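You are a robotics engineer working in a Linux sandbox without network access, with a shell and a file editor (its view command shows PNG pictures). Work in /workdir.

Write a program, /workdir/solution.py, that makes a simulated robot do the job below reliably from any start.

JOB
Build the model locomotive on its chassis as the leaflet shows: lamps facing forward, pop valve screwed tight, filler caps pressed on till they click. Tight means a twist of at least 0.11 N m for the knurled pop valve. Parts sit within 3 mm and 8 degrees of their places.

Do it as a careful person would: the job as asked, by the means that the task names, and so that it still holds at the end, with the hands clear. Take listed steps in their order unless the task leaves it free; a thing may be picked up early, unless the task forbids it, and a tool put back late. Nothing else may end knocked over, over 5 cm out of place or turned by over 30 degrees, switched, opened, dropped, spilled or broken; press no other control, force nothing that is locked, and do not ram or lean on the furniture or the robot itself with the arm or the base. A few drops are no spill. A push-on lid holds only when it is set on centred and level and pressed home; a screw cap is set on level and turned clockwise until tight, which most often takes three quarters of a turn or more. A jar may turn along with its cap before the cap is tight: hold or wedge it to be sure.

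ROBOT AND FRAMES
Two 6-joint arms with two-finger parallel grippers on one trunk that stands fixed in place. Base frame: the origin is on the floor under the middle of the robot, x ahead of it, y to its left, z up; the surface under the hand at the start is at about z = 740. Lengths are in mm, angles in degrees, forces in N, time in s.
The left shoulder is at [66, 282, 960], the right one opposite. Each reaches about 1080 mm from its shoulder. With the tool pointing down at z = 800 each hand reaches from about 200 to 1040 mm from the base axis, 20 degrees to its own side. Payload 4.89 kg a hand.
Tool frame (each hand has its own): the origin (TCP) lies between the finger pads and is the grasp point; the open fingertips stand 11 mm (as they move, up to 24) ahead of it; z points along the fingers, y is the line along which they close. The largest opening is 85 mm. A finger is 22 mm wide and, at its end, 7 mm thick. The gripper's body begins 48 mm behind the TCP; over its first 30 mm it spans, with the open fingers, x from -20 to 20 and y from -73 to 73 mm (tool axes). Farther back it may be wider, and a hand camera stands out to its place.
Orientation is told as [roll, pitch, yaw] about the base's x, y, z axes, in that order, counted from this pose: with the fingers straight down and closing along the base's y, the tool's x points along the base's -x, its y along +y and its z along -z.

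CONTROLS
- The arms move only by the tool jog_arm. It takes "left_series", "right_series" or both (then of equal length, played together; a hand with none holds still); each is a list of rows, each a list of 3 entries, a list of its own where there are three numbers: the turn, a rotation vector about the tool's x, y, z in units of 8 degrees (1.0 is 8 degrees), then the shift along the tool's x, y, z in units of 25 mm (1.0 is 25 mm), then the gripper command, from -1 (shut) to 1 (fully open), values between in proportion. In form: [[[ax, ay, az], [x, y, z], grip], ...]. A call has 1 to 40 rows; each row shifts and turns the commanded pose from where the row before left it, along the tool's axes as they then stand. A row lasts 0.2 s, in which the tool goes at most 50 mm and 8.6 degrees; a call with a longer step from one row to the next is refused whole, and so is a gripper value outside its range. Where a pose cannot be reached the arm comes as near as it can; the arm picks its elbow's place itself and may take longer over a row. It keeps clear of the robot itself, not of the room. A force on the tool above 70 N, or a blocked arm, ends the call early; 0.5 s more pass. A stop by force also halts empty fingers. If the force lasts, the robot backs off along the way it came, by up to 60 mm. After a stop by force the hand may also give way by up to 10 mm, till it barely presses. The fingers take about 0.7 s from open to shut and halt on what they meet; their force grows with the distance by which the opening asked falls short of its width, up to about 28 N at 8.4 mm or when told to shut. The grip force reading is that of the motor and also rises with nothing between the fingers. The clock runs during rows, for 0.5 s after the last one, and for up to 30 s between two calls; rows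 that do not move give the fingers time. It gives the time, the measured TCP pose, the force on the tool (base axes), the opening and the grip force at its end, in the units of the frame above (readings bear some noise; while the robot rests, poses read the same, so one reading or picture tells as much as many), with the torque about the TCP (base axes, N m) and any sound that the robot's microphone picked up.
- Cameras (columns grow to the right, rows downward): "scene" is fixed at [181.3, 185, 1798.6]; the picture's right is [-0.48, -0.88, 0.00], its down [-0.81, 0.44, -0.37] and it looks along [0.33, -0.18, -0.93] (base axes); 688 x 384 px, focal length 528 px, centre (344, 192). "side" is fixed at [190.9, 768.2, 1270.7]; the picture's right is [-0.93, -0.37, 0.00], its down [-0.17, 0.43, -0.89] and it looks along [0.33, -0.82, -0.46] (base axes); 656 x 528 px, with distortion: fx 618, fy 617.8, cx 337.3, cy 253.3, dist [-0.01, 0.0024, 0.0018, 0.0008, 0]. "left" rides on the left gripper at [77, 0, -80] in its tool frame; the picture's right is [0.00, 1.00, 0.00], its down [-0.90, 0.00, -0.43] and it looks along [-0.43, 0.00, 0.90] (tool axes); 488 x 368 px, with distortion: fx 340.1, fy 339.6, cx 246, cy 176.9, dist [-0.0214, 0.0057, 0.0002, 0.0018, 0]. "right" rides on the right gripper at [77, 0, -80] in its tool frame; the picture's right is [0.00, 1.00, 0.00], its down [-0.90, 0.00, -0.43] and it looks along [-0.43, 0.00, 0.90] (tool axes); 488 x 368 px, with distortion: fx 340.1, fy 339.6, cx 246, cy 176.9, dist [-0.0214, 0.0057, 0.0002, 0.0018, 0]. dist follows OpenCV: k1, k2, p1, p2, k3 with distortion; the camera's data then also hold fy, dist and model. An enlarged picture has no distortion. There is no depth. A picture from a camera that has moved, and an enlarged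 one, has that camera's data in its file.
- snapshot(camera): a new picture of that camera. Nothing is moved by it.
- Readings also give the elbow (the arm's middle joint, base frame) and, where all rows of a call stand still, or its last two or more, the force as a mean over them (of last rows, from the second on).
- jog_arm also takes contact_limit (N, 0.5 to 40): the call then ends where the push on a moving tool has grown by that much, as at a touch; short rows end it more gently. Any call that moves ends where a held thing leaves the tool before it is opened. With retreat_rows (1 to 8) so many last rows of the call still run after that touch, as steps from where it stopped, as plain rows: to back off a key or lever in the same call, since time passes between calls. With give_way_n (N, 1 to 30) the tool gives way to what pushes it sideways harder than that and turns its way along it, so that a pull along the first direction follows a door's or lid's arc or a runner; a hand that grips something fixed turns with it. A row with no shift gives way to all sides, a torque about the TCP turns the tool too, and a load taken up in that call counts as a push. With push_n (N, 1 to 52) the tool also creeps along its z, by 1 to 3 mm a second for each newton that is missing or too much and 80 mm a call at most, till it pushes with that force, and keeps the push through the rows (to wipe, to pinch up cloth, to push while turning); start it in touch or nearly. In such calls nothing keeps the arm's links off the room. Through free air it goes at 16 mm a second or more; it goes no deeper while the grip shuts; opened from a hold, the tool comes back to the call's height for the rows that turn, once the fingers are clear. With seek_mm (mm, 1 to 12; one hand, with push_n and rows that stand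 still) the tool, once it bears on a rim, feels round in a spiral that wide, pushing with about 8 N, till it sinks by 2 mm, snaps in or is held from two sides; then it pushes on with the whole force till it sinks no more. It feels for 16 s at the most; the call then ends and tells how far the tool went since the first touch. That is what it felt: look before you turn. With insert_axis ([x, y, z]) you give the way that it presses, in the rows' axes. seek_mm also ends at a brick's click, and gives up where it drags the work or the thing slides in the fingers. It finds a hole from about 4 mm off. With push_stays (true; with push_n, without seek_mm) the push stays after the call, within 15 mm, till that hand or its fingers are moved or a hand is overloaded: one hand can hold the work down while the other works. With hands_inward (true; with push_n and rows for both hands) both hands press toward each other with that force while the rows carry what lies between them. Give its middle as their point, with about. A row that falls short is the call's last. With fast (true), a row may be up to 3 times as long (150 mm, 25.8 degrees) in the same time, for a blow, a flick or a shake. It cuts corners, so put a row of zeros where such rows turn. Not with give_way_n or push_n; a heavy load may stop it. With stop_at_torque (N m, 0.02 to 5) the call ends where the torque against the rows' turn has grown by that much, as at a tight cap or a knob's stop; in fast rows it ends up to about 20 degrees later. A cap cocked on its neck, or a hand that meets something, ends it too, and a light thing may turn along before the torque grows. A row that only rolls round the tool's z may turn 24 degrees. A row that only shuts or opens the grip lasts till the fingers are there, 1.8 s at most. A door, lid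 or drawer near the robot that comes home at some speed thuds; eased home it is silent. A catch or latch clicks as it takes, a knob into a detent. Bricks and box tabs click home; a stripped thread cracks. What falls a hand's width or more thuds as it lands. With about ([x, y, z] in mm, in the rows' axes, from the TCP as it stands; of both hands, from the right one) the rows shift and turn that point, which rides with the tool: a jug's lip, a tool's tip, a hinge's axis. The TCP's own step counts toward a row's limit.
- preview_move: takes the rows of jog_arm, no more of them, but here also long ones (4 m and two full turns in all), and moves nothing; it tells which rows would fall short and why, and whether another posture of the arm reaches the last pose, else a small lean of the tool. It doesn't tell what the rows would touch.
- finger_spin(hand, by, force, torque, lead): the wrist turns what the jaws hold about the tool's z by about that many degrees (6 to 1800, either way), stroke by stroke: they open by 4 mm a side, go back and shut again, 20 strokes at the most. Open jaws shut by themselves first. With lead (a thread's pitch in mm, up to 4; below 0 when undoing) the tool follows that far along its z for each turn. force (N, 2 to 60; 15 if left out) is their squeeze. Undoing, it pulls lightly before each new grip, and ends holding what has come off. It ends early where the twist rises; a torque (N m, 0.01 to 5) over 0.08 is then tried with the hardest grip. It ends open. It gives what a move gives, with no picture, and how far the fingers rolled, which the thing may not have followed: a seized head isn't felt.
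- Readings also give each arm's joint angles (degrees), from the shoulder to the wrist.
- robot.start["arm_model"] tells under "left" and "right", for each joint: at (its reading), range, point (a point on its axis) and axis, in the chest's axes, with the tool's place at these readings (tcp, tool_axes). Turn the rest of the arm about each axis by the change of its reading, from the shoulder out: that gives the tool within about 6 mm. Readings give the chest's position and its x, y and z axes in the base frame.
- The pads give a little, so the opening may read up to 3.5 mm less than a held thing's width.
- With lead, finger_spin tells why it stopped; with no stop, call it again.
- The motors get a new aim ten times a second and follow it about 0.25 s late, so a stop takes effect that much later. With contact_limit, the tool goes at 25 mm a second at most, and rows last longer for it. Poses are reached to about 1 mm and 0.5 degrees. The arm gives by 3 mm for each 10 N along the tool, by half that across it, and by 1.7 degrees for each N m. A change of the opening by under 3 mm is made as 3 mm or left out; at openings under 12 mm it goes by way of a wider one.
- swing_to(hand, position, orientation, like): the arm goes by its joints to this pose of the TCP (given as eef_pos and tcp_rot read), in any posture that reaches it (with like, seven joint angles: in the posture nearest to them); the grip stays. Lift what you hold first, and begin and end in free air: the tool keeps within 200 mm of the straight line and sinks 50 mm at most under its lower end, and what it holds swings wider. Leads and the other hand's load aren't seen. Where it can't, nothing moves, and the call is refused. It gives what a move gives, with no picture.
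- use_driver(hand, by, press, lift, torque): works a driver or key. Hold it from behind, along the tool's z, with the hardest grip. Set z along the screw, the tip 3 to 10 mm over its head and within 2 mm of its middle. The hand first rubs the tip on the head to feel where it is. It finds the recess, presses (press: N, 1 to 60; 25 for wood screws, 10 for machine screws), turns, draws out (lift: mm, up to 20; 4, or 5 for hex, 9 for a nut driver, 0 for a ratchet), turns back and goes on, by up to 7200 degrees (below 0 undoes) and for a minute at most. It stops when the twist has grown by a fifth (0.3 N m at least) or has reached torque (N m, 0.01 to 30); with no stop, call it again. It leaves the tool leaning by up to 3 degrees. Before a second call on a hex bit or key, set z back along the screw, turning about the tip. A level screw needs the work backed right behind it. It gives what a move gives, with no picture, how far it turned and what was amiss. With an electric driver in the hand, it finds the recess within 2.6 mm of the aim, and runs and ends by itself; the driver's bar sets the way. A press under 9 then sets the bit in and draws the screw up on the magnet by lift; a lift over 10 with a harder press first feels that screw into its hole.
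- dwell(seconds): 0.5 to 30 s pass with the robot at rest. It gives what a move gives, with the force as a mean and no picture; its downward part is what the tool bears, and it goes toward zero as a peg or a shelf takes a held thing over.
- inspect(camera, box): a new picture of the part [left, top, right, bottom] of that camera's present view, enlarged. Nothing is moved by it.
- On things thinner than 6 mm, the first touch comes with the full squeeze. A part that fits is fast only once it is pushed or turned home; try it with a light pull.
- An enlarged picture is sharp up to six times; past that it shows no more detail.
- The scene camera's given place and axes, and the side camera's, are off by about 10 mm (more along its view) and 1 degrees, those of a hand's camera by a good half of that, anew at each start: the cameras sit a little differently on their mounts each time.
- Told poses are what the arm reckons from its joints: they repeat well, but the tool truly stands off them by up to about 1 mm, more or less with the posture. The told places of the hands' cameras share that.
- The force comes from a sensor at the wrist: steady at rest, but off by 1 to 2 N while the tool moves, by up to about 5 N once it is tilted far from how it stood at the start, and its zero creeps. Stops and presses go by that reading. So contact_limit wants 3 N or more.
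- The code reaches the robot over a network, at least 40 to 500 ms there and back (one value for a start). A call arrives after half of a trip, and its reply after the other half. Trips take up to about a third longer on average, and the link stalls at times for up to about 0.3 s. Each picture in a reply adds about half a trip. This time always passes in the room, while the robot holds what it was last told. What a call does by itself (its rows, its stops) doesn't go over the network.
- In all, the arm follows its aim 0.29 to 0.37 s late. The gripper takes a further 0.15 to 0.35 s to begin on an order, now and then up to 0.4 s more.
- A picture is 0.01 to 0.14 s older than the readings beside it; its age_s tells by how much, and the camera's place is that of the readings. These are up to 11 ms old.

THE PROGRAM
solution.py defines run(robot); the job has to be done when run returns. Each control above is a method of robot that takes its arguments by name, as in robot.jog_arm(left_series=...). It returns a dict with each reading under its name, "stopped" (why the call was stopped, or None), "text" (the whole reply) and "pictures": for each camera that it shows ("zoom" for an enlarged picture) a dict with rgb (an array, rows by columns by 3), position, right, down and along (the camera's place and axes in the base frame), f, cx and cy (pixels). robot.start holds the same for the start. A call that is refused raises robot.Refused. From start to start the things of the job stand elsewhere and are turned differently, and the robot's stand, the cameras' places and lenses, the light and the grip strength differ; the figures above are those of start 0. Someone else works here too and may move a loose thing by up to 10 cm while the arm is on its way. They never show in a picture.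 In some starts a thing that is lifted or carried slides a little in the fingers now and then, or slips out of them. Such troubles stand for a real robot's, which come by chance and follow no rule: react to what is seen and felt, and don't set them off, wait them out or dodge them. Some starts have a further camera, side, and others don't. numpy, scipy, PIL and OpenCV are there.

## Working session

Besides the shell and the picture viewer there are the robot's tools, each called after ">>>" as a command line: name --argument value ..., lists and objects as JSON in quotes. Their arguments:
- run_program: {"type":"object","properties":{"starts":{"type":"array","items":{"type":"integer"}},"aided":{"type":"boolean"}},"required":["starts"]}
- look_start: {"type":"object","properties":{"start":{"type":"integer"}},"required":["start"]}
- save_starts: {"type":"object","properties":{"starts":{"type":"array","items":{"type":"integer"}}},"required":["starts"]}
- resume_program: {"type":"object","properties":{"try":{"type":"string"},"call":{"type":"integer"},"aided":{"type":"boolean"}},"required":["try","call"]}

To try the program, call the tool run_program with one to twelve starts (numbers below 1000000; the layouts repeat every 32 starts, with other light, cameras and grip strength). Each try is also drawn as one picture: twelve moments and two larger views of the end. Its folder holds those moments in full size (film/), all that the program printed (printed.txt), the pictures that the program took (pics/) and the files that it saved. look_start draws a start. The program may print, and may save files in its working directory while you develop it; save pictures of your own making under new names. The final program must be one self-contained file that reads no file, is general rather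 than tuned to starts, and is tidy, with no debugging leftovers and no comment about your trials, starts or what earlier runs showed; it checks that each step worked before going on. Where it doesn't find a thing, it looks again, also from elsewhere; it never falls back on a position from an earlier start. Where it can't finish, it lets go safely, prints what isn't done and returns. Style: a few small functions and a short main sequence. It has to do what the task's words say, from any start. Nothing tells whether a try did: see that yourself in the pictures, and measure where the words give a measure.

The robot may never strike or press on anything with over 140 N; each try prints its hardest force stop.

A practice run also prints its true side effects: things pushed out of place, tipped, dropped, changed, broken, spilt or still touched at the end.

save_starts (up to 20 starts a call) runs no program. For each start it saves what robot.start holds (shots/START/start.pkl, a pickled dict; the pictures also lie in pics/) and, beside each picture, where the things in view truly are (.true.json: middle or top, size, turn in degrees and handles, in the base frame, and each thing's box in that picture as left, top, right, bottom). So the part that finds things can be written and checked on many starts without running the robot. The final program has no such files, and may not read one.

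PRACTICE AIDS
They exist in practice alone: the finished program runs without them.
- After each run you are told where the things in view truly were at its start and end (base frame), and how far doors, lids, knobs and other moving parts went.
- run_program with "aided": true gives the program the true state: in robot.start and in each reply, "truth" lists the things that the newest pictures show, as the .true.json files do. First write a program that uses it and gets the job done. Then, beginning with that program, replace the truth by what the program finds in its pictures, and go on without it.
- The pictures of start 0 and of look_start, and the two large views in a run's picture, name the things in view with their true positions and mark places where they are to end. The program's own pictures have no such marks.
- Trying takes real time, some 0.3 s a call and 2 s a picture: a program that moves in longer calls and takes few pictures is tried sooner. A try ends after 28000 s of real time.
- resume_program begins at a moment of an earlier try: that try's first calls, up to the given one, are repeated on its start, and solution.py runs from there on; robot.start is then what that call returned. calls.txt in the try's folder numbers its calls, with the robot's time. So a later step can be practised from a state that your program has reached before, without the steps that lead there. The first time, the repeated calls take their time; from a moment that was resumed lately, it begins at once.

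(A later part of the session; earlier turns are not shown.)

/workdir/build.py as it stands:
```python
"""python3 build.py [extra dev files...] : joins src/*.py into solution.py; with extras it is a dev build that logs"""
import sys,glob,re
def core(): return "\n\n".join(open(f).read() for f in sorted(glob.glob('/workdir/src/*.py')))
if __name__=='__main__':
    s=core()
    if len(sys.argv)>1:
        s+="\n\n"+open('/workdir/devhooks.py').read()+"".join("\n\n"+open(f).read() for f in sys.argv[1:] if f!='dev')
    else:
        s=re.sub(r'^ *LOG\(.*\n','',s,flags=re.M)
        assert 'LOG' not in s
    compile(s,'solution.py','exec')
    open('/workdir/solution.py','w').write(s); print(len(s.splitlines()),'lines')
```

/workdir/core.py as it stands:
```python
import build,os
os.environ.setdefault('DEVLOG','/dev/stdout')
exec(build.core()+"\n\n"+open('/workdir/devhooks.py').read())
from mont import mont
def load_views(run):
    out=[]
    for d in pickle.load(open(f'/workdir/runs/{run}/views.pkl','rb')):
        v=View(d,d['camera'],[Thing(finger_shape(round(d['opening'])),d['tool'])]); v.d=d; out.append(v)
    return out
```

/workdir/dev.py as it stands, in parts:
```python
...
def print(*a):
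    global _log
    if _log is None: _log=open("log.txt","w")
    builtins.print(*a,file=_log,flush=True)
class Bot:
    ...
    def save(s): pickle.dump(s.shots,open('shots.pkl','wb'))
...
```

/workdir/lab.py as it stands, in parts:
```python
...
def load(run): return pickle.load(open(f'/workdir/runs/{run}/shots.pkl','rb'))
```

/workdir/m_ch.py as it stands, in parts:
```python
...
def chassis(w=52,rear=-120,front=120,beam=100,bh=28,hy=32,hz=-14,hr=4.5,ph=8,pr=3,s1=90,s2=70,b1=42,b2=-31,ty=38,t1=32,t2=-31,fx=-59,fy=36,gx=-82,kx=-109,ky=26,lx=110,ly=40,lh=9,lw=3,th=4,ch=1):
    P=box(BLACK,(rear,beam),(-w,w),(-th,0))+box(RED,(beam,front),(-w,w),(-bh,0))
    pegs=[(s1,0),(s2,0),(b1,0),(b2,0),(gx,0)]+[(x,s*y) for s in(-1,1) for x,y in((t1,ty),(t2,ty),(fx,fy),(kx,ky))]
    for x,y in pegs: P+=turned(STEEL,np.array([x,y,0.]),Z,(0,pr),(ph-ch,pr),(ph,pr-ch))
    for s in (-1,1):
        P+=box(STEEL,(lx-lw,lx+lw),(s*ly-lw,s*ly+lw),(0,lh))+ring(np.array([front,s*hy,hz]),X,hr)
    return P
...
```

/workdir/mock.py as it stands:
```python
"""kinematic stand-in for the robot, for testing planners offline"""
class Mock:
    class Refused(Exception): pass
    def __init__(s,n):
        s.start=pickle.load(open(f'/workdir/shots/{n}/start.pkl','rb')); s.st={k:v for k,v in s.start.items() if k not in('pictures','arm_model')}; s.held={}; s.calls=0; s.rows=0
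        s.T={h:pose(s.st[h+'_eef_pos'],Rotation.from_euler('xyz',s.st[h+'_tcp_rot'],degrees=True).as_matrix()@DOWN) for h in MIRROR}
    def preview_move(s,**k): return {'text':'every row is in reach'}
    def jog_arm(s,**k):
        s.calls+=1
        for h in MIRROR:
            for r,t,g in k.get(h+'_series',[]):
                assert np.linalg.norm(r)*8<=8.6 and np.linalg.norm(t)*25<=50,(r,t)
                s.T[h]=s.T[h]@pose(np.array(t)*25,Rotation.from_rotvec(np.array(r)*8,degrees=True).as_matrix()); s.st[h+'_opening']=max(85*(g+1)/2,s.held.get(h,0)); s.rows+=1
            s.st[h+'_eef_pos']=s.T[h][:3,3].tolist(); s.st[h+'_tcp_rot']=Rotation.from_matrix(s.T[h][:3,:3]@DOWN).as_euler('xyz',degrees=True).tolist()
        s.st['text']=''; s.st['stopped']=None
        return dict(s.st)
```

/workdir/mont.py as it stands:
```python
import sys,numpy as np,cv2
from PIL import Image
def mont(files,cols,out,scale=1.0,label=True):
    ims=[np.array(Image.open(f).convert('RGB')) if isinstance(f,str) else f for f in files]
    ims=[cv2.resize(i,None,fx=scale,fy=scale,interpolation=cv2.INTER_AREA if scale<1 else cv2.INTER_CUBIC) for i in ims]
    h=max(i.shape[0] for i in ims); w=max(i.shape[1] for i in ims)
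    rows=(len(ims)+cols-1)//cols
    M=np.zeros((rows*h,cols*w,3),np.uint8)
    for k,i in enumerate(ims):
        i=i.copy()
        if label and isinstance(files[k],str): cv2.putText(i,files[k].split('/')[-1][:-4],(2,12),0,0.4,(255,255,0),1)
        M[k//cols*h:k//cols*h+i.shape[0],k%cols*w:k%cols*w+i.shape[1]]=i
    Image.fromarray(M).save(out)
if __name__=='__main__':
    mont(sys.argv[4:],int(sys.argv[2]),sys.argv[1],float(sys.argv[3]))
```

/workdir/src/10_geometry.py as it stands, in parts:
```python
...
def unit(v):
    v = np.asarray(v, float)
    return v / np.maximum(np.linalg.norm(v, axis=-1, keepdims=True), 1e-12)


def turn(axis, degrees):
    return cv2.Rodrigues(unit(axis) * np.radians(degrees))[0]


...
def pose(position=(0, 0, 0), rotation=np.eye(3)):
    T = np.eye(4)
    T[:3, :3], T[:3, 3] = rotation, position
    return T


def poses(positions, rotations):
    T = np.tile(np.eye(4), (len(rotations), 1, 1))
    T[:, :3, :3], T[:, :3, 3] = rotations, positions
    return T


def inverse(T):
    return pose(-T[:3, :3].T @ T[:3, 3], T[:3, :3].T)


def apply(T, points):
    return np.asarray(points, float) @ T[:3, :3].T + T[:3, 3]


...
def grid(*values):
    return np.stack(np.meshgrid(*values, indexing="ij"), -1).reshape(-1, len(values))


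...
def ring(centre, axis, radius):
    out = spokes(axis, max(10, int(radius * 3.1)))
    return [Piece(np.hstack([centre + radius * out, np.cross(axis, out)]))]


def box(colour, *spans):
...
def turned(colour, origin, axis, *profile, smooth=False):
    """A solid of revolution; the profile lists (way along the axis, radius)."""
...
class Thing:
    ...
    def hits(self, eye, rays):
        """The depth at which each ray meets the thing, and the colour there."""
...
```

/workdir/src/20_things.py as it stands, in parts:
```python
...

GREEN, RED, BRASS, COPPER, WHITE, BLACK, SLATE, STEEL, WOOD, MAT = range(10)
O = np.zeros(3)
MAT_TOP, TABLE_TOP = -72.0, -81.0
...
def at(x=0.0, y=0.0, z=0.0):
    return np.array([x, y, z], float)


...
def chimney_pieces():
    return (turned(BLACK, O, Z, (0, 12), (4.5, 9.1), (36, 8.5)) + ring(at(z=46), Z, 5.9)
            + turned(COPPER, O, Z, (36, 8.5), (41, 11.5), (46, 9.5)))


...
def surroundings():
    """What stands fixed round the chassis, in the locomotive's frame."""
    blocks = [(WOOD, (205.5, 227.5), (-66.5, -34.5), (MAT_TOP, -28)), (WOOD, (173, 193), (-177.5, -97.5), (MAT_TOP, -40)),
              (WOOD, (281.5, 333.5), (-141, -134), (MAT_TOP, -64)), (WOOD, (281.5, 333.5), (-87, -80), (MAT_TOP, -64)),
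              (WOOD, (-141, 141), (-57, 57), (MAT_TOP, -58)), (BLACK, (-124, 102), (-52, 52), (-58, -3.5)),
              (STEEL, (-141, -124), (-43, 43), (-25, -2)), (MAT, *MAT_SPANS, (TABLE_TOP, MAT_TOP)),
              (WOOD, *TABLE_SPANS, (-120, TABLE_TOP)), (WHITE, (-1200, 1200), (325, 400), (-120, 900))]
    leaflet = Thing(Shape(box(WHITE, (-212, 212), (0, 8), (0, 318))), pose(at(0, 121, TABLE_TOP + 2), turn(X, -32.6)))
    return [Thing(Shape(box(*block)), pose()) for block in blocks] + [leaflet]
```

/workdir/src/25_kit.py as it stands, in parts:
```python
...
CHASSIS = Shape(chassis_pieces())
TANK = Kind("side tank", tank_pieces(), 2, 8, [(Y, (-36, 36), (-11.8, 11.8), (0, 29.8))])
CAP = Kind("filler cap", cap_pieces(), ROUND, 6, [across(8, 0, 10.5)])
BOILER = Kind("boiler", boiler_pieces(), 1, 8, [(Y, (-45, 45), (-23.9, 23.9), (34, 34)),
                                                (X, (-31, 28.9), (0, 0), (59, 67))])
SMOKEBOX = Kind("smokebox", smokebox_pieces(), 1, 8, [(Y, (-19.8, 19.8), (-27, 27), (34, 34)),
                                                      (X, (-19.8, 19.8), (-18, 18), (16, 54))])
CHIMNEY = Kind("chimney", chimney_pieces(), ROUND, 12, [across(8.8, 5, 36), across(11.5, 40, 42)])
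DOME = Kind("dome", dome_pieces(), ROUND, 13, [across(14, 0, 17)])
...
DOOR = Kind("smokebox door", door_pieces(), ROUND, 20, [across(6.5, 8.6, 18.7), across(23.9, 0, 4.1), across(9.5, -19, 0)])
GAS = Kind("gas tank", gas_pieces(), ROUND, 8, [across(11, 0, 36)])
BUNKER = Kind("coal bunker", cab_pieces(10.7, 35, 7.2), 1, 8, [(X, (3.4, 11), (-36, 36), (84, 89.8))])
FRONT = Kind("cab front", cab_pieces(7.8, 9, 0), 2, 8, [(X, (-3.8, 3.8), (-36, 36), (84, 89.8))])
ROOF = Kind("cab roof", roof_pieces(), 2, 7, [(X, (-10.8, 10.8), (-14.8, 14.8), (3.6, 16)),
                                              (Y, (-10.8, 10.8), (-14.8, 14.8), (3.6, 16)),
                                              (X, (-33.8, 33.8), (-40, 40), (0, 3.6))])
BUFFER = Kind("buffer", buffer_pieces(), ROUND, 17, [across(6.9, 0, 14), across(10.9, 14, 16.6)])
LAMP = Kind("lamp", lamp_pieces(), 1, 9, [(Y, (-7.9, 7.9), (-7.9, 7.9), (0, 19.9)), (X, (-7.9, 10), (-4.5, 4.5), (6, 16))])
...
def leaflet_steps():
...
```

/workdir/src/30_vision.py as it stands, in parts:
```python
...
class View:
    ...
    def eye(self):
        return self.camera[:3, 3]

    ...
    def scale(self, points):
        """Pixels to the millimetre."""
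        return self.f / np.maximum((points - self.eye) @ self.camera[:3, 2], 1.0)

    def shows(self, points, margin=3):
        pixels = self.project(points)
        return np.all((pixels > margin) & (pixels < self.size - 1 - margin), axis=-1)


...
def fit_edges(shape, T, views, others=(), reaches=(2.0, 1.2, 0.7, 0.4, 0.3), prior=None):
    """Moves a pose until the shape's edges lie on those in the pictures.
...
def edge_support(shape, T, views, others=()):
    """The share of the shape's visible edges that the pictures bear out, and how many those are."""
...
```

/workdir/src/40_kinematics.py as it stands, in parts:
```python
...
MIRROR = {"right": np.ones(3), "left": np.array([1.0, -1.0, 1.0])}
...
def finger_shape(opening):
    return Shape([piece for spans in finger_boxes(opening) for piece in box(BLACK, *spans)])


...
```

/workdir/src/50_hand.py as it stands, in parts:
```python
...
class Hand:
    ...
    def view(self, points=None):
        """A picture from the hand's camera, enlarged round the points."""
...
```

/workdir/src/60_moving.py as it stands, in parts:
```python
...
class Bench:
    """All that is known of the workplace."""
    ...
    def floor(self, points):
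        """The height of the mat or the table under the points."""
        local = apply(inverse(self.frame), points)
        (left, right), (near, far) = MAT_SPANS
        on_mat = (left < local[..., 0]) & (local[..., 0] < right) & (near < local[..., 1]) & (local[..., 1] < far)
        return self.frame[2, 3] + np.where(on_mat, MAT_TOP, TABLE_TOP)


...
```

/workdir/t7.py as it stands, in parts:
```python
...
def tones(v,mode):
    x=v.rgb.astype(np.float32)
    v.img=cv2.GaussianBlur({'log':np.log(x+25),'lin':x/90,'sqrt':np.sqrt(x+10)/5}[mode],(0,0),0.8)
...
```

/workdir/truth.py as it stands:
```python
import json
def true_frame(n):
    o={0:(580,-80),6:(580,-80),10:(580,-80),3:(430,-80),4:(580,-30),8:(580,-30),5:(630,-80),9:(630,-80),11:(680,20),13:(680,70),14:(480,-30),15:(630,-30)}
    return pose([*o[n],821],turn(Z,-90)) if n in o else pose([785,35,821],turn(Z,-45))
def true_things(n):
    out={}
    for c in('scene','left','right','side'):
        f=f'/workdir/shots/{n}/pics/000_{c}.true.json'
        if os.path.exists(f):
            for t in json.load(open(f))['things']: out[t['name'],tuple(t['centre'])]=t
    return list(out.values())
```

View /workdir/v/a.png

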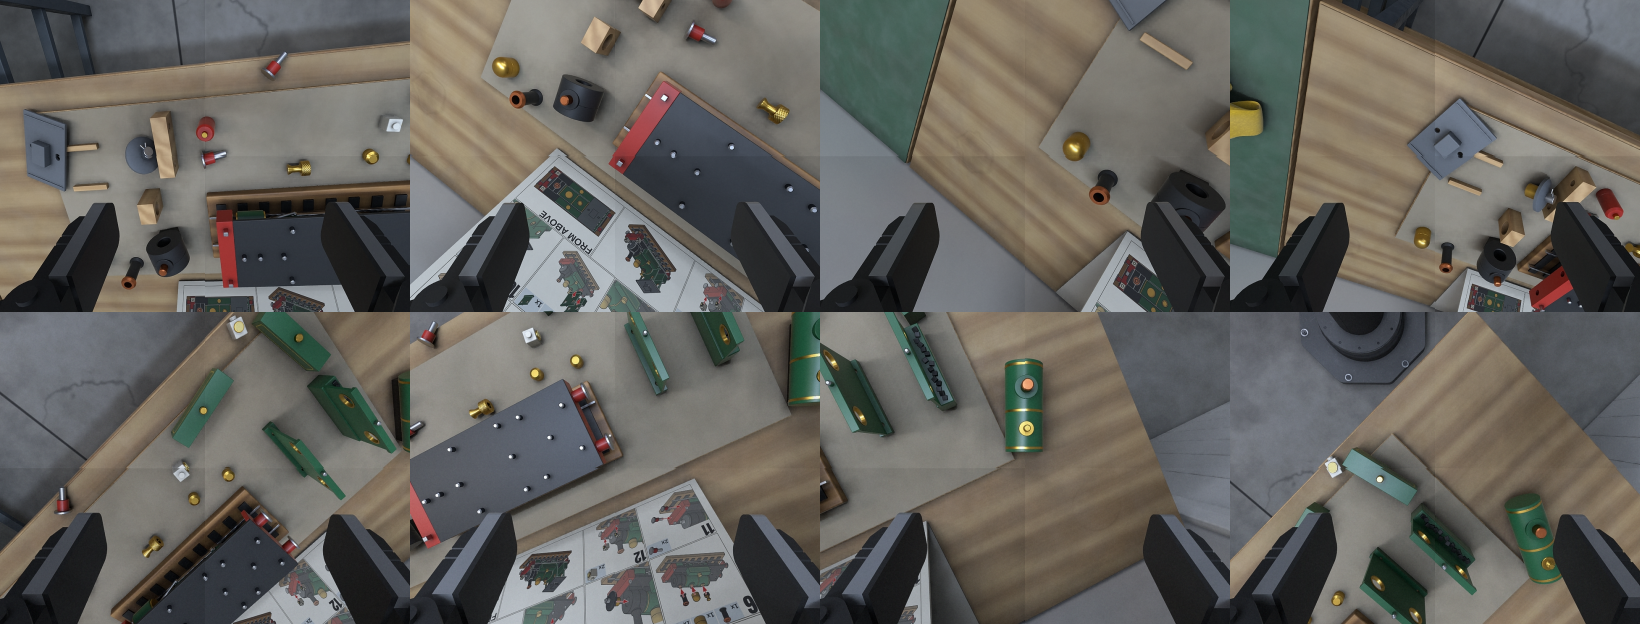

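```bash
cd /workdir; export OMP_NUM_THREADS=1 OPENBLAS_NUM_THREADS=1; cat >> truth.py <<'E'
NAMES={'black smokebox':SMOKEBOX,'brass dome':DOME,'cab front':FRONT,'cab roof':ROOF,'coal bunker':BUNKER,'copper capped chimney':CHIMNEY,'front buffer':BUFFER,'green boiler':BOILER,'red gas tank':GAS,'side tank':TANK,'smokebox door':DOOR,'tank filler cap':CAP,'white head lamp':LAMP}
KN={k.name:k for k in [s.kind for s in leaflet_steps()]}
CN='GREEN RED BRASS COPPER WHITE BLACK SLATE STEEL WOOD MAT'.split()
def render(view,things,step=2):
    px=grid(range(0,view.size[1],step),range(0,view.size[0],step))[:,::-1]
    rays=unit(np.c_[(px-view.middle)/view.f,np.ones(len(px))])@view.camera[:3,:3].T
    D=np.full(len(rays),np.inf); C=np.full(len(rays),-1); I=np.full(len(rays),-1)
    for i,t in enumerate(things):
        d,c=t.hits(view.eye,rays); m=d<D; D[m]=d[m]; C[m]=c[m]; I[m]=i
    sh=view.rgb[::step,::step].shape[:2]
    return D.reshape(sh),C.reshape(sh),I.reshape(sh)
E
cat > t10.py <<'E'
from core import *
exec(open('truth.py').read())
A=surroundings(); S=[]
for run in ['014_start0','014_start1','014_start3']:
    n=int(run.split('start')[1]); V=load_views(run); V=V[6:22]+V[28:]; F=V[-1].d['frame']; off=F[:3,3]-true_frame(n)[:3,3]
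    parts=[]
    for t in true_things(n):
        k=NAMES[t['name']]
        if t['tilt']<3 and k not in(DOOR,BUFFER):
            R=turn(Z,t['yaw']); T=pose(np.array(t['centre'])+off-R@k.centre,R); vs=[v for v in V if v.shows(apply(T,k.centre))]
            parts.append((k,T))
    fixed=[Thing(a.shape,F@a.pose) for a in A]+[Thing(CHASSIS,F)]
    t0=time.time()
    for v in V:
        th=[Thing(k,fit_edges(k,T,[v],fixed,prior=(T,np.diag([.5,.5,3,3,3,1])))) for k,T in parts if v.shows(apply(T,k.centre))]
        things=th+fixed+v.riders; D,C,I=render(v,things); tones=v.tones[::2,::2]
        C[(I==len(th)+9)|(I==len(th)+10)|(I==len(th)+5)|(I==len(th)+6)|(I>=len(th)+len(fixed))]=-1
        ok=(cv2.erode(C.astype(np.float32),np.ones((3,3)))==cv2.dilate(C.astype(np.float32),np.ones((3,3))))&(C>=0)
        if (ok&(C==MAT)).sum()<3000: continue
        ref=np.median(tones[ok&(C==MAT)],0)
        S.append(np.c_[tones[ok]-ref,C[ok],(I[ok]<len(th))])
    print(run,time.time()-t0)
S=np.vstack(S); np.save('v/colours.npy',S)
E
python3 t10.py; cat > t11.py <<'E'
import numpy as np,cv2,sys
from mont import mont
S=np.load('v/colours.npy'); CN='GREEN RED BRASS COPPER WHITE BLACK SLATE STEEL WOOD MAT'.split()
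L=S[:,:3].mean(1); a=S[:,0]-S[:,1]; b=S[:,1]-S[:,2]; ims=[]
for c in range(10):
    m=S[:,3]==c; print(CN[c],m.sum(),*[np.percentile(x[m],[5,25,50,75,95]).round(2) for x in (L,a,b)] if m.sum() else '')
    row=[]
    for x,y,rx,ry in((a,b,(-1,1.4),(-.6,1.8)),(L,b,(-1.6,.8),(-.6,1.8))):
        H=np.histogram2d(y[m],x[m],120,(ry,rx))[0][::-1]; im=cv2.applyColorMap((255*np.log1p(H)/max(np.log1p(H).max(),1)).astype(np.uint8),cv2.COLORMAP_VIRIDIS)[...,::-1].copy()
        im=cv2.resize(im,None,fx=2,fy=2,interpolation=0); im[180,:]=128; im[:,int(240*-rx[0]/(rx[1]-rx[0]))]=128; cv2.putText(im,CN[c],(3,14),0,.5,(255,255,255)); ims.append(im)
mont(ims,6,'v/a.png')
E
python3 t11.py
```

```text
014_start0 8.614033222198486
014_start1 7.801387548446655
014_start3 7.992774963378906
GREEN 92568 [-0.99 -0.74 -0.54 -0.36 -0.11] [-0.57 -0.47 -0.37 -0.27 -0.05] [-0.    0.11  0.16  0.18  0.23]
RED 13856 [-0.84 -0.35 -0.2  -0.1   0.1 ] [0.36 0.53 0.67 0.74 0.85] [-0.14 -0.09 -0.06 -0.02  0.05]
BRASS 6170 [-0.69 -0.52 -0.35 -0.07  0.38] [0.01 0.13 0.16 0.18 0.24] [0.33 0.5  0.54 0.57 0.65]
COPPER 3746 [-1.53 -1.04 -0.45 -0.19  0.18] [0.01 0.31 0.39 0.41 0.45] [-0.04  0.2   0.27  0.29  0.38]
WHITE 2642 [-0.34  0.06  0.38  0.46  0.54] [-0.06 -0.05 -0.05 -0.03 -0.01] [-0.09 -0.08 -0.07 -0.05  0.01]
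BLACK 239351 [-0.77 -0.56 -0.38 -0.26 -0.16] [-0.09 -0.08 -0.08 -0.07 -0.04] [-0.15 -0.14 -0.14 -0.12 -0.1 ]
SLATE 0
STEEL 2211 [-1.09 -0.61  0.09  0.37  0.61] [-0.11 -0.08 -0.07 -0.05  0.56] [-0.17 -0.14 -0.13 -0.09 -0.04]
WOOD 630653 [-0.55 -0.19 -0.07  0.03  0.17] [-0.03  0.07  0.08  0.1   0.12] [-0.01  0.08  0.1   0.11  0.17]
MAT 975285 [-0.37 -0.08 -0.    0.05  0.13] [-0.02 -0.01 -0.    0.    0.01] [-0.02 -0.01 -0.    0.    0.02]
```

View /workdir/v/a.png

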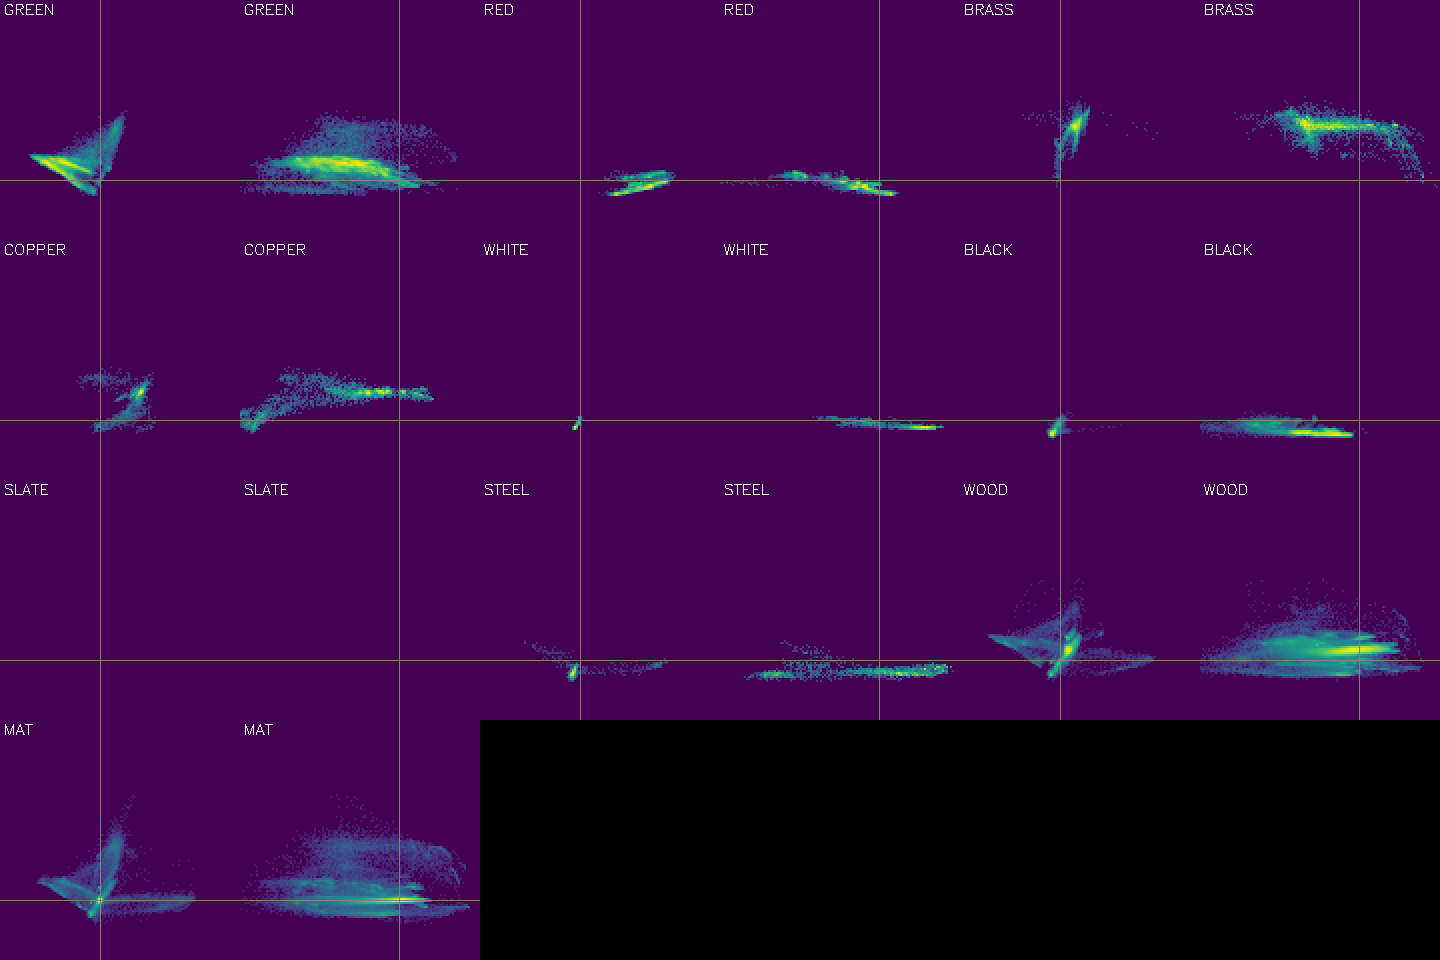

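```bash
cd /workdir; python3 - <<'E'
s=open('src/20_things.py').read()
s=s.replace("GREEN, RED, BRASS, COPPER, WHITE, BLACK, SLATE, STEEL, WOOD, MAT = range(10)","GREEN, RED, BRASS, COPPER, WHITE, BLACK, SLATE, STEEL, WOOD, MAT, MOTLEY = range(11)")
s=s.replace("(WOOD, (-141, 141), (-57, 57), (MAT_TOP, -58)), (BLACK, (-124, 102), (-52, 52), (-58, -3.5)),","(MOTLEY, (-141, 141), (-57, 57), (MAT_TOP, -58)), (MOTLEY, (-124, 102), (-52, 52), (-58, -3.5)),")
s=s.replace("(STEEL, (-141, -124), (-43, 43), (-25, -2))","(MOTLEY, (-141, -124), (-53, 53), (-25, -0.5))")
s=s.replace("(WHITE, (-1200, 1200), (325, 400), (-120, 900))","(MOTLEY, (-1200, 1200), (325, 400), (-120, 900))").replace("box(WHITE, (-212, 212), (0, 8), (0, 318))","box(MOTLEY, (-212, 212), (0, 8), (0, 318))")
s=s.replace('''(36, 8.5)) + ring(at(z=46), Z, 5.9)
''','''(36, 8.5)) + turned(BLACK, O, Z, (45, 5.9), (46.1, 5.9))
''')
open('src/20_things.py','w').write(s)
s=open('src/40_kinematics.py').read()
s=s.replace("for piece in box(BLACK, *spans)","for piece in box(MOTLEY, *spans)")
open('src/40_kinematics.py','w').write(s)
E
cat > src/35_colours.py <<'E'
# ---------------------------------------------------------------- finding parts by their colours
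# A shade is (brightness, red over green, green over blue) in logarithms, counted from the mat's.

PALETTE = [(MAT, (0, 0, 0), (0.11, 0.014, 0.016)), (MAT, (-0.35, 0, 0), (0.25, 0.02, 0.025)),
           (WOOD, (-0.05, 0.085, 0.1), (0.16, 0.025, 0.03)), (WOOD, (-0.5, 0.08, 0.11), (0.3, 0.04, 0.05)),
           (GREEN, (-0.55, -0.37, 0.15), (0.28, 0.11, 0.06)), (GREEN, (-0.1, -0.25, 0.02), (0.25, 0.07, 0.05)),
           (GREEN, (-0.9, -0.15, 0.1), (0.3, 0.08, 0.08)), (RED, (-0.3, 0.6, -0.06), (0.32, 0.16, 0.06)),
           (BRASS, (-0.3, 0.15, 0.52), (0.35, 0.07, 0.11)), (BRASS, (0.4, 0.05, 0.3), (0.2, 0.05, 0.13)),
           (COPPER, (-0.4, 0.38, 0.26), (0.4, 0.06, 0.06)), (WHITE, (0.38, -0.05, -0.07), (0.16, 0.02, 0.025)),
           (WHITE, (0, -0.035, -0.04), (0.25, 0.02, 0.025)), (BLACK, (-0.5, -0.08, -0.135), (0.25, 0.02, 0.025)),
           (BLACK, (-1.05, -0.05, -0.08), (0.3, 0.03, 0.04)), (SLATE, (-0.25, -0.1, -0.16), (0.3, 0.022, 0.028)),
           (STEEL, (-0.1, -0.07, -0.12), (0.5, 0.03, 0.04))]
USUAL_SHADE = np.array([next(mean for c, mean, _ in PALETTE if c == colour) for colour in range(MOTLEY)] + [O])
SURE = 2.5                  # the most that one pixel can speak for or against a part


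def shades_of(view):
    """The picture's shades at every second pixel."""
    return cv2.blur(view.tones, (3, 3))[::2, ::2] @ np.array([[1 / 3, 1, 0], [1 / 3, -1, 1], [1 / 3, 0, -1]], np.float32)


def likelihoods(shades):
    like = np.full((MOTLEY + 1, *shades.shape[:-1]), -99, np.float32)
    for colour, mean, spread in PALETTE:
        far = ((shades - np.float32(mean)) ** 2) @ np.float32(spread) ** -2
        like[colour] = np.maximum(like[colour], -3.5 * np.log1p(far / 4) - np.log(spread).sum())
    like[MOTLEY] = like.max(0)
    return like


class Evidence:
    """What a picture shows beyond the things that are known."""

    def __init__(self, view, things, cast=None):
        shades = shades_of(view)
        self.view, self.rows, self.columns = view, *shades.shape[:2]
        pixels = 2 * grid(range(self.rows), range(self.columns))[:, ::-1]
        self.rays = unit(np.c_[(pixels - view.middle) / view.f, np.ones(len(pixels))]) @ view.camera[:3, :3].T
        self.depths, self.expected = np.full(len(pixels), 1e4), np.full(len(pixels), MOTLEY)
        for thing in (*view.riders, *things):
            self.paint(thing)
        shades = shades.reshape(-1, 3)
        misses = (shades - USUAL_SHADE[self.expected])[np.isin(self.expected, (MAT, WOOD))]
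        if cast is not None:
            misses = misses[np.linalg.norm((misses - cast)[:, 1:], axis=1) < 0.05]
        self.cast = np.median(misses, 0) if len(misses) > 1000 or cast is None else cast
        self.like = likelihoods(shades - np.float32(self.cast))
        self.add()

    def covered_by(self, thing):
        depths, colours = thing.hits(self.view.eye, self.rays)
        pixels = np.flatnonzero(depths < self.depths + 2)
        return pixels, depths[pixels], colours[pixels]

    def paint(self, thing):
        depths, colours = thing.hits(self.view.eye, self.rays)
        nearer = depths < self.depths
        self.depths[nearer], self.expected[nearer] = depths[nearer], colours[nearer]

    def add(self, *things):
        for thing in things:
            self.paint(thing)
        self.to_beat = np.maximum(self.like[self.expected, np.arange(len(self.rays))], self.like[MOTLEY] - SURE)

    def gains(self, colours, pixels):
        return np.maximum(self.like[colours, pixels] - self.to_beat[pixels], -SURE)


def exact_gain(thing, evidence):
    """How much better the pictures are explained with the thing than without it, and over what area."""
    gain = area = 0.0
    for e in evidence:
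        if e.view.shows(thing.centre, -thing.shape.radius * e.view.scale(thing.centre)):
            pixels, _, colours = e.covered_by(thing)
            size = (2 / e.view.scale(thing.centre)) ** 2
            gain, area = gain + size * e.gains(colours, pixels).sum(), area + size * len(pixels)
    return gain, area


def quick_gains(kind, places, evidence):
    """The same gain, roughly, for a stack of poses."""
    skin = kind.skin[np.random.default_rng(0).permutation(len(kind.skin))[:130]].astype(np.float32)
    centres, total = places[:, :3, :3] @ kind.centre + places[:, :3, 3], np.zeros(len(places))
    for e in evidence:
        near = e.view.shows(centres, -kind.radius * e.view.scale(centres)[:, None])
        local = (inverse(e.view.camera) @ places[near])[:, :3].astype(np.float32)
        points, normals = local[:, :, :3] @ skin[:, :3].T + local[:, :, 3:], local[:, :, :3] @ skin[:, 3:6].T
        depths = np.sqrt(np.sum(points ** 2, 1))
        u, v = (((e.view.middle[k] + e.view.f * points[:, k] / points[:, 2]) / 2 + 0.5).astype(int) for k in (0, 1))
        inside = (u >= 0) & (u < e.columns) & (v >= 0) & (v < e.rows)
        pixels = (v * e.columns + u) * inside
        weights = np.maximum(-np.sum(points * normals, 1) / depths, 0) * inside * (depths < e.depths[pixels] + 3)
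        total[near] += np.sum(weights * e.gains(skin[:, 6].astype(int), pixels), 1)
    return total


def first_guesses(kind, evidence, rng, count):
    """Resting poses at the places where the pictures show the part's colour unexplained."""
    colour = np.bincount(kind.skin[:, 6].astype(int)).argmax()
    spots, rays = [], []
    for e in evidence:
        marked = ((e.gains(colour, slice(None)) > 1) & (e.expected != MOTLEY)).astype(np.uint8)
        pixels = np.flatnonzero(cv2.erode(marked.reshape(e.rows, e.columns), np.ones((3, 3))))
        spots.append(e.view.eye + e.depths[pixels, None] * e.rays[pixels])
        rays.append(e.rays[pixels])
    spots, rays = np.vstack(spots), np.vstack(rays)
    if not len(spots):
        return np.zeros((0, 4, 4))
    _, cells, crowds = np.unique((spots[:, :2] // 30) @ [1, 1000], return_inverse=True, return_counts=True)
    picks = rng.choice(len(spots), count, p=crowds[cells] ** -0.5 / np.sum(crowds ** 0.5))
    rests = kind.rests[rng.integers(len(kind.rests), size=count)]
    heights = rests[:, 2, :3] @ kind.centre + rests[:, 2, 3]
    feet = spots[picks] + rays[picks] * (heights / np.minimum(rays[picks, 2], -0.3))[:, None] - heights[:, None] * Z
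    return poses(feet, Rotation.from_rotvec(np.outer(rng.uniform(0, 2 * np.pi, count), Z)).as_matrix()) @ rests


def distinct(kind, places, gains, count, apart=0.6):
    """The best of the poses that differ from one another."""
    marks = ((places @ pose(kind.centre) @ kind.twins.mean(0))[:, :3] / [1.5, 1.5, 1.5, kind.radius]).reshape(-1, 12)
    order, kept = np.argsort(-gains), []
    while len(order) and len(kept) < count:
        kept.append(order[0])
        order = order[np.linalg.norm(marks[order] - marks[order[0]], axis=1) > apart]
    return places[kept]


def climb(kind, places, evidence, floor, rng, spreads):
    """Improves each of the poses by trying others round it."""
    corners = kind.hull[::len(kind.hull) // 40 + 1]
    for spread in spreads:
        steps = rng.normal(size=(len(places), 40, 6)) * spread * [1, 1, 0.4, 0.6, 0.6, 1.3]
        steps[:, 0] = 0
        steps = (steps * (rng.random(steps.shape) < 0.6)).reshape(-1, 6)
        tried = np.repeat(places, 40, axis=0) @ pose(kind.centre)
        tried = poses(tried[:, :3, 3] + kind.radius * steps[:, :3],
                      Rotation.from_rotvec(steps[:, 3:]).as_matrix() @ tried[:, :3, :3]) @ pose(-kind.centre)
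        points = corners @ tried[:, :3, :3].transpose(0, 2, 1) + tried[:, None, :3, 3]
        tried[:, 2, 3] += np.maximum((floor(points) - points[..., 2]).max(1) - 1.5, 0)
        gains = quick_gains(kind, tried, evidence).reshape(-1, 40)
        places = tried.reshape(-1, 40, 4, 4)[np.arange(len(places)), gains.argmax(1)]
    return places, gains.max(1)


def likely_poses(kind, evidence, floor, hints, count):
    """The poses of such a part that explain the pictures best."""
    rng = np.random.default_rng(len(hints) + int(evidence[0].depths.sum()))
    places = first_guesses(kind, evidence, rng, 3000)
    places = np.array([*hints, *distinct(kind, places, quick_gains(kind, places, evidence), 24)])
    if not len(places):
        return []
    places = distinct(kind, *climb(kind, places, evidence, floor, rng, (0.25, 0.2, 0.15, 0.12, 0.1)), 2 * count + 2, 0.4)
    return distinct(kind, *climb(kind, places, evidence, floor, rng, np.geomspace(0.12, 0.02, 10)), count, 0.3)
E
cat > t12.py <<'E'
import sys
from core import *
exec(open('truth.py').read()); exec(open('mock.py').read())
run=sys.argv[1]; n=int(run.split('start')[1]); V=load_views(run); V=V[6:22]+V[28:]; F=V[-1].d['frame']; off=F[:3,3]-true_frame(n)[:3,3]
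bench=Bench(Mock(n)); bench.chassis.pose=F
t0=time.time(); E=[]
for side in('right','left'):
    vs=[v for v in V if v.d['side']==side]; cast=Evidence(load_views(run)[0 if side=='right' else 22],bench.things()).cast; print(cast)
    E+=[Evidence(v,bench.things(),cast) for v in vs]
print('evidence',time.time()-t0)
TT=true_things(n)
for k in KN.values():
    t0=time.time(); Ts=likely_poses(k,E,bench.floor,[],3); t1=time.time(); print(k.name,round(t1-t0,1))
    for T in Ts:
        th=Thing(k,T); g0=exact_gain(th,E); vs=[v for v in V if v.shows(th.centre,-k.radius*v.scale(th.centre))]
        th=Thing(k,fit_edges(k,T,vs,bench.things(),prior=(T,np.eye(6)*.3))); g=exact_gain(th,E)
        d=[np.linalg.norm(np.array(t['centre'])+off-th.centre) for t in TT]; i=np.argmin(d)
        print('    gain %6.0f -> %6.0f mean %.2f'%(g0[0],g[0],g[0]/max(g[1],1)),'sup',np.round(edge_support(k,th.pose,vs,bench.things()),2),'up',th.pose[2,:3],'near',TT[i]['name'],round(d[i],1),TT[i]['tilt'],round(time.time()-t1,1))
E
export OMP_NUM_THREADS=1 OPENBLAS_NUM_THREADS=1; python3 t12.py 014_start0
```

```text
[4.92 0.06 0.09]
[5.1  0.05 0.09]
evidence 9.493257999420166
side tank 0.8
    gain  23483 ->  23659 mean 1.74 sup [  0.22 887.  ] up [0.18 0.17 0.97] near green boiler 13.4 0 0.2
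    gain  26344 ->  26534 mean 1.92 sup [  0.26 763.  ] up [ 0.35  0.93 -0.08] near green boiler 10.7 0 0.4
    gain  22557 ->  22584 mean 1.84 sup [  0.2 741. ] up [0.45 0.82 0.36] near green boiler 1.9 0 0.5
filler cap 0.5
    gain   2073 ->   1973 mean 2.30 sup [  0.27 210.  ] up [ 0.17  0.41 -0.9 ] near brass dome 12.6 0 0.1
    gain   2089 ->   2052 mean 2.50 sup [  0.24 188.  ] up [ 0.33  0.38 -0.87] near brass dome 10.7 0 0.2
    gain   2059 ->   2062 mean 2.50 sup [  0.22 193.  ] up [ 0.39  0.24 -0.89] near brass dome 7.3 0 0.2
boiler 0.9
    gain  18292 ->  20380 mean 0.83 sup [   0.38 1972.  ] up [ 0.06 -0.94  0.33] near green boiler 6.0 0 0.9
    gain  18119 ->  20987 mean 0.94 sup [   0.36 2083.  ] up [-0.06  0.96 -0.26] near green boiler 7.2 0 1.7
    gain  37645 ->  42497 mean 2.21 sup [   0.7 1970. ] up [-0.01  0.    1.  ] near green boiler 0.3 0 2.6
smokebox 0.8
    gain  16383 ->  16099 mean 1.53 sup [  0.2 778. ] up [ 0.98 -0.04 -0.19] near cab roof 18.5 7 0.2
    gain  14447 ->  16009 mean 1.58 sup [   0.37 1042.  ] up [ 0.02 -0.02  1.  ] near black smokebox 0.5 0 0.5
    gain  16678 ->  16821 mean 1.48 sup [  0.17 737.  ] up [-1.    0.03 -0.03] near cab roof 19.9 7 0.7
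chimney 0.6
    gain   4126 ->   4103 mean 1.58 sup [  0.16 331.  ] up [-0.24 -0.25 -0.94] near black smokebox 17.4 0 0.1
    gain   3915 ->   3993 mean 1.25 sup [  0.19 431.  ] up [ 0.14  0.03 -0.99] near black smokebox 19.4 0 0.3
    gain   3731 ->   3682 mean 1.36 sup [  0.14 385.  ] up [ 0.72 -0.55 -0.42] near cab roof 21.6 7 0.4
dome 0.5
    gain   5939 ->   5955 mean 2.31 sup [  0.67 249.  ] up [ 0.03 -0.02  1.  ] near brass dome 1.2 0 0.1
    gain   4961 ->   5086 mean 1.88 sup [  0.39 317.  ] up [0.73 0.68 0.08] near brass dome 2.5 0 0.2
    gain   5036 ->   5274 mean 1.91 sup [  0.4 285. ] up [ 0.89  0.39 -0.22] near brass dome 5.9 0 0.4
pop valve 0.5
    gain   3743 ->   3725 mean 2.45 sup [  0.33 291.  ] up [-0.05 -0.37  0.93] near brass dome 1.4 0 0.1
    gain   3544 ->   3599 mean 2.38 sup [  0.33 292.  ] up [ 0.93 -0.05  0.36] near brass dome 2.7 0 0.2
    gain   3593 ->   3571 mean 2.43 sup [  0.34 287.  ] up [0.41 0.01 0.91] near brass dome 1.3 0 0.3
smokebox door 0.6
    gain   9874 ->  10067 mean 1.89 sup [  0.2 490. ] up [0.4  0.44 0.8 ] near cab roof 15.5 7 0.2
    gain  11062 ->  10956 mean 1.91 sup [  0.24 500.  ] up [ 0.41 -0.36  0.83] near cab roof 30.6 7 0.3
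    gain   9088 ->   9116 mean 1.80 sup [  0.22 454.  ] up [-0.24 -0.57  0.79] near cab roof 15.4 7 0.5
gas tank 0.5
    gain   4726 ->   4795 mean 2.30 sup [  0.79 277.  ] up [0.95 0.31 0.01] near red gas tank 0.9 90 0.1
    gain   4149 ->   4143 mean 1.98 sup [  0.63 308.  ] up [ 0.97 -0.23 -0.04] near red gas tank 9.2 90 0.2
    gain   2686 ->   2788 mean 1.34 sup [  0.38 300.  ] up [0.26 0.68 0.69] near red gas tank 11.9 90 0.3
coal bunker 0.9
    gain  13630 ->  13379 mean 0.49 sup [   0.15 1644.  ] up [-0.93  0.36  0.  ] near green boiler 8.2 0 0.3
    gain  27494 ->  30585 mean 1.89 sup [   0.48 2085.  ] up [ 0.02 -0.    1.  ] near coal bunker 5.5 0 0.7
    gain  11431 ->  12236 mean 0.43 sup [   0.13 1807.  ] up [-0.97  0.19 -0.13] near green boiler 21.3 0 1.1
cab front 0.8
    gain  27473 ->  28891 mean 2.03 sup [   0.42 1642.  ] up [-0.03  0.01  1.  ] near cab front 5.0 0 0.4
    gain  28480 ->  30418 mean 2.00 sup [   0.51 1984.  ] up [-0.04  0.    1.  ] near coal bunker 5.4 0 0.7
    gain  22289 ->  22759 mean 1.36 sup [   0.19 1704.  ] up [-0.21  0.96  0.18] near cab front 7.4 0 1.1
cab roof 0.8
    gain  25655 ->  27575 mean 1.77 sup [  0.52 996.  ] up [ 0.06 -0.01  1.  ] near cab roof 0.9 7 0.2
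    gain  24916 ->  27100 mean 1.65 sup [  0.52 752.  ] up [-0.11  0.12 -0.99] near cab roof 9.2 7 0.3
    gain  13436 ->  13616 mean 1.03 sup [  0.29 582.  ] up [ 0.94  0.22 -0.27] near cab roof 33.5 7 0.5
buffer 0.4
    gain   1722 ->   1730 mean 1.74 sup [  0.11 131.  ] up [ 0.93 -0.04  0.36] near side tank 372.5 0 0.1
    gain   1657 ->   1692 mean 1.65 sup [  0.13 101.  ] up [ 0.93 -0.25  0.29] near side tank 386.0 0 0.1
    gain   1712 ->   1708 mean 1.82 sup [  0.15 115.  ] up [ 0.85 -0.23  0.48] near side tank 361.3 0 0.2
lamp 0.4
    gain   1467 ->   1387 mean 1.40 sup [  0.02 145.  ] up [-0.01 -1.   -0.06] near cab roof 232.4 7 0.1
    gain    635 ->    586 mean 1.05 sup [ 0.06 83.  ] up [-0.99 -0.05  0.16] near red gas tank 227.9 90 0.1
    gain    654 ->    551 mean 1.01 sup [ 0.08 84.  ] up [0.17 0.98 0.05] near red gas tank 225.9 90 0.2
```

```bash
cd /workdir; cat > t13.py <<'E'
import sys
from core import *
exec(open('truth.py').read()); exec(open('mock.py').read())
run=sys.argv[1]; n=int(run.split('start')[1]); V0=load_views(run); V=V0[6:22]+V0[28:]; F=V[-1].d['frame']
bench=Bench(Mock(n)); bench.chassis.pose=F
COL=np.array([(0,255,0),(255,0,0),(255,220,0),(255,128,0),(255,255,255),(120,0,255),(0,120,255),(0,255,255)],np.uint8)
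casts={s:Evidence(V0[0 if s=='right' else 22],bench.things()).cast for s in MIRROR}
def pic(v):
    e=Evidence(v,bench.things(),casts[v.d['side']]); G=np.array([e.gains(c,slice(None)) for c in range(7)]); im=v.rgb[::2,::2].reshape(-1,3)//2; im[e.expected==MOTLEY]//=3
    m=G.max(0)>1; im[m]=COL[G.argmax(0)[m]] if 0 else COL[e.like[:7].argmax(0)[m]]; return im.reshape(e.rows,e.columns,3)
P=[pic(v) for v in V]
mont([np.vstack([np.hstack([P[i],P[i+2]]),np.hstack([P[i+1],P[i+3]])]) for i in range(0,32,4)],4,'v/a.png',0.8)
E
export OMP_NUM_THREADS=1 OPENBLAS_NUM_THREADS=1; python3 t13.py 014_start0
```

```text
(no output)
```

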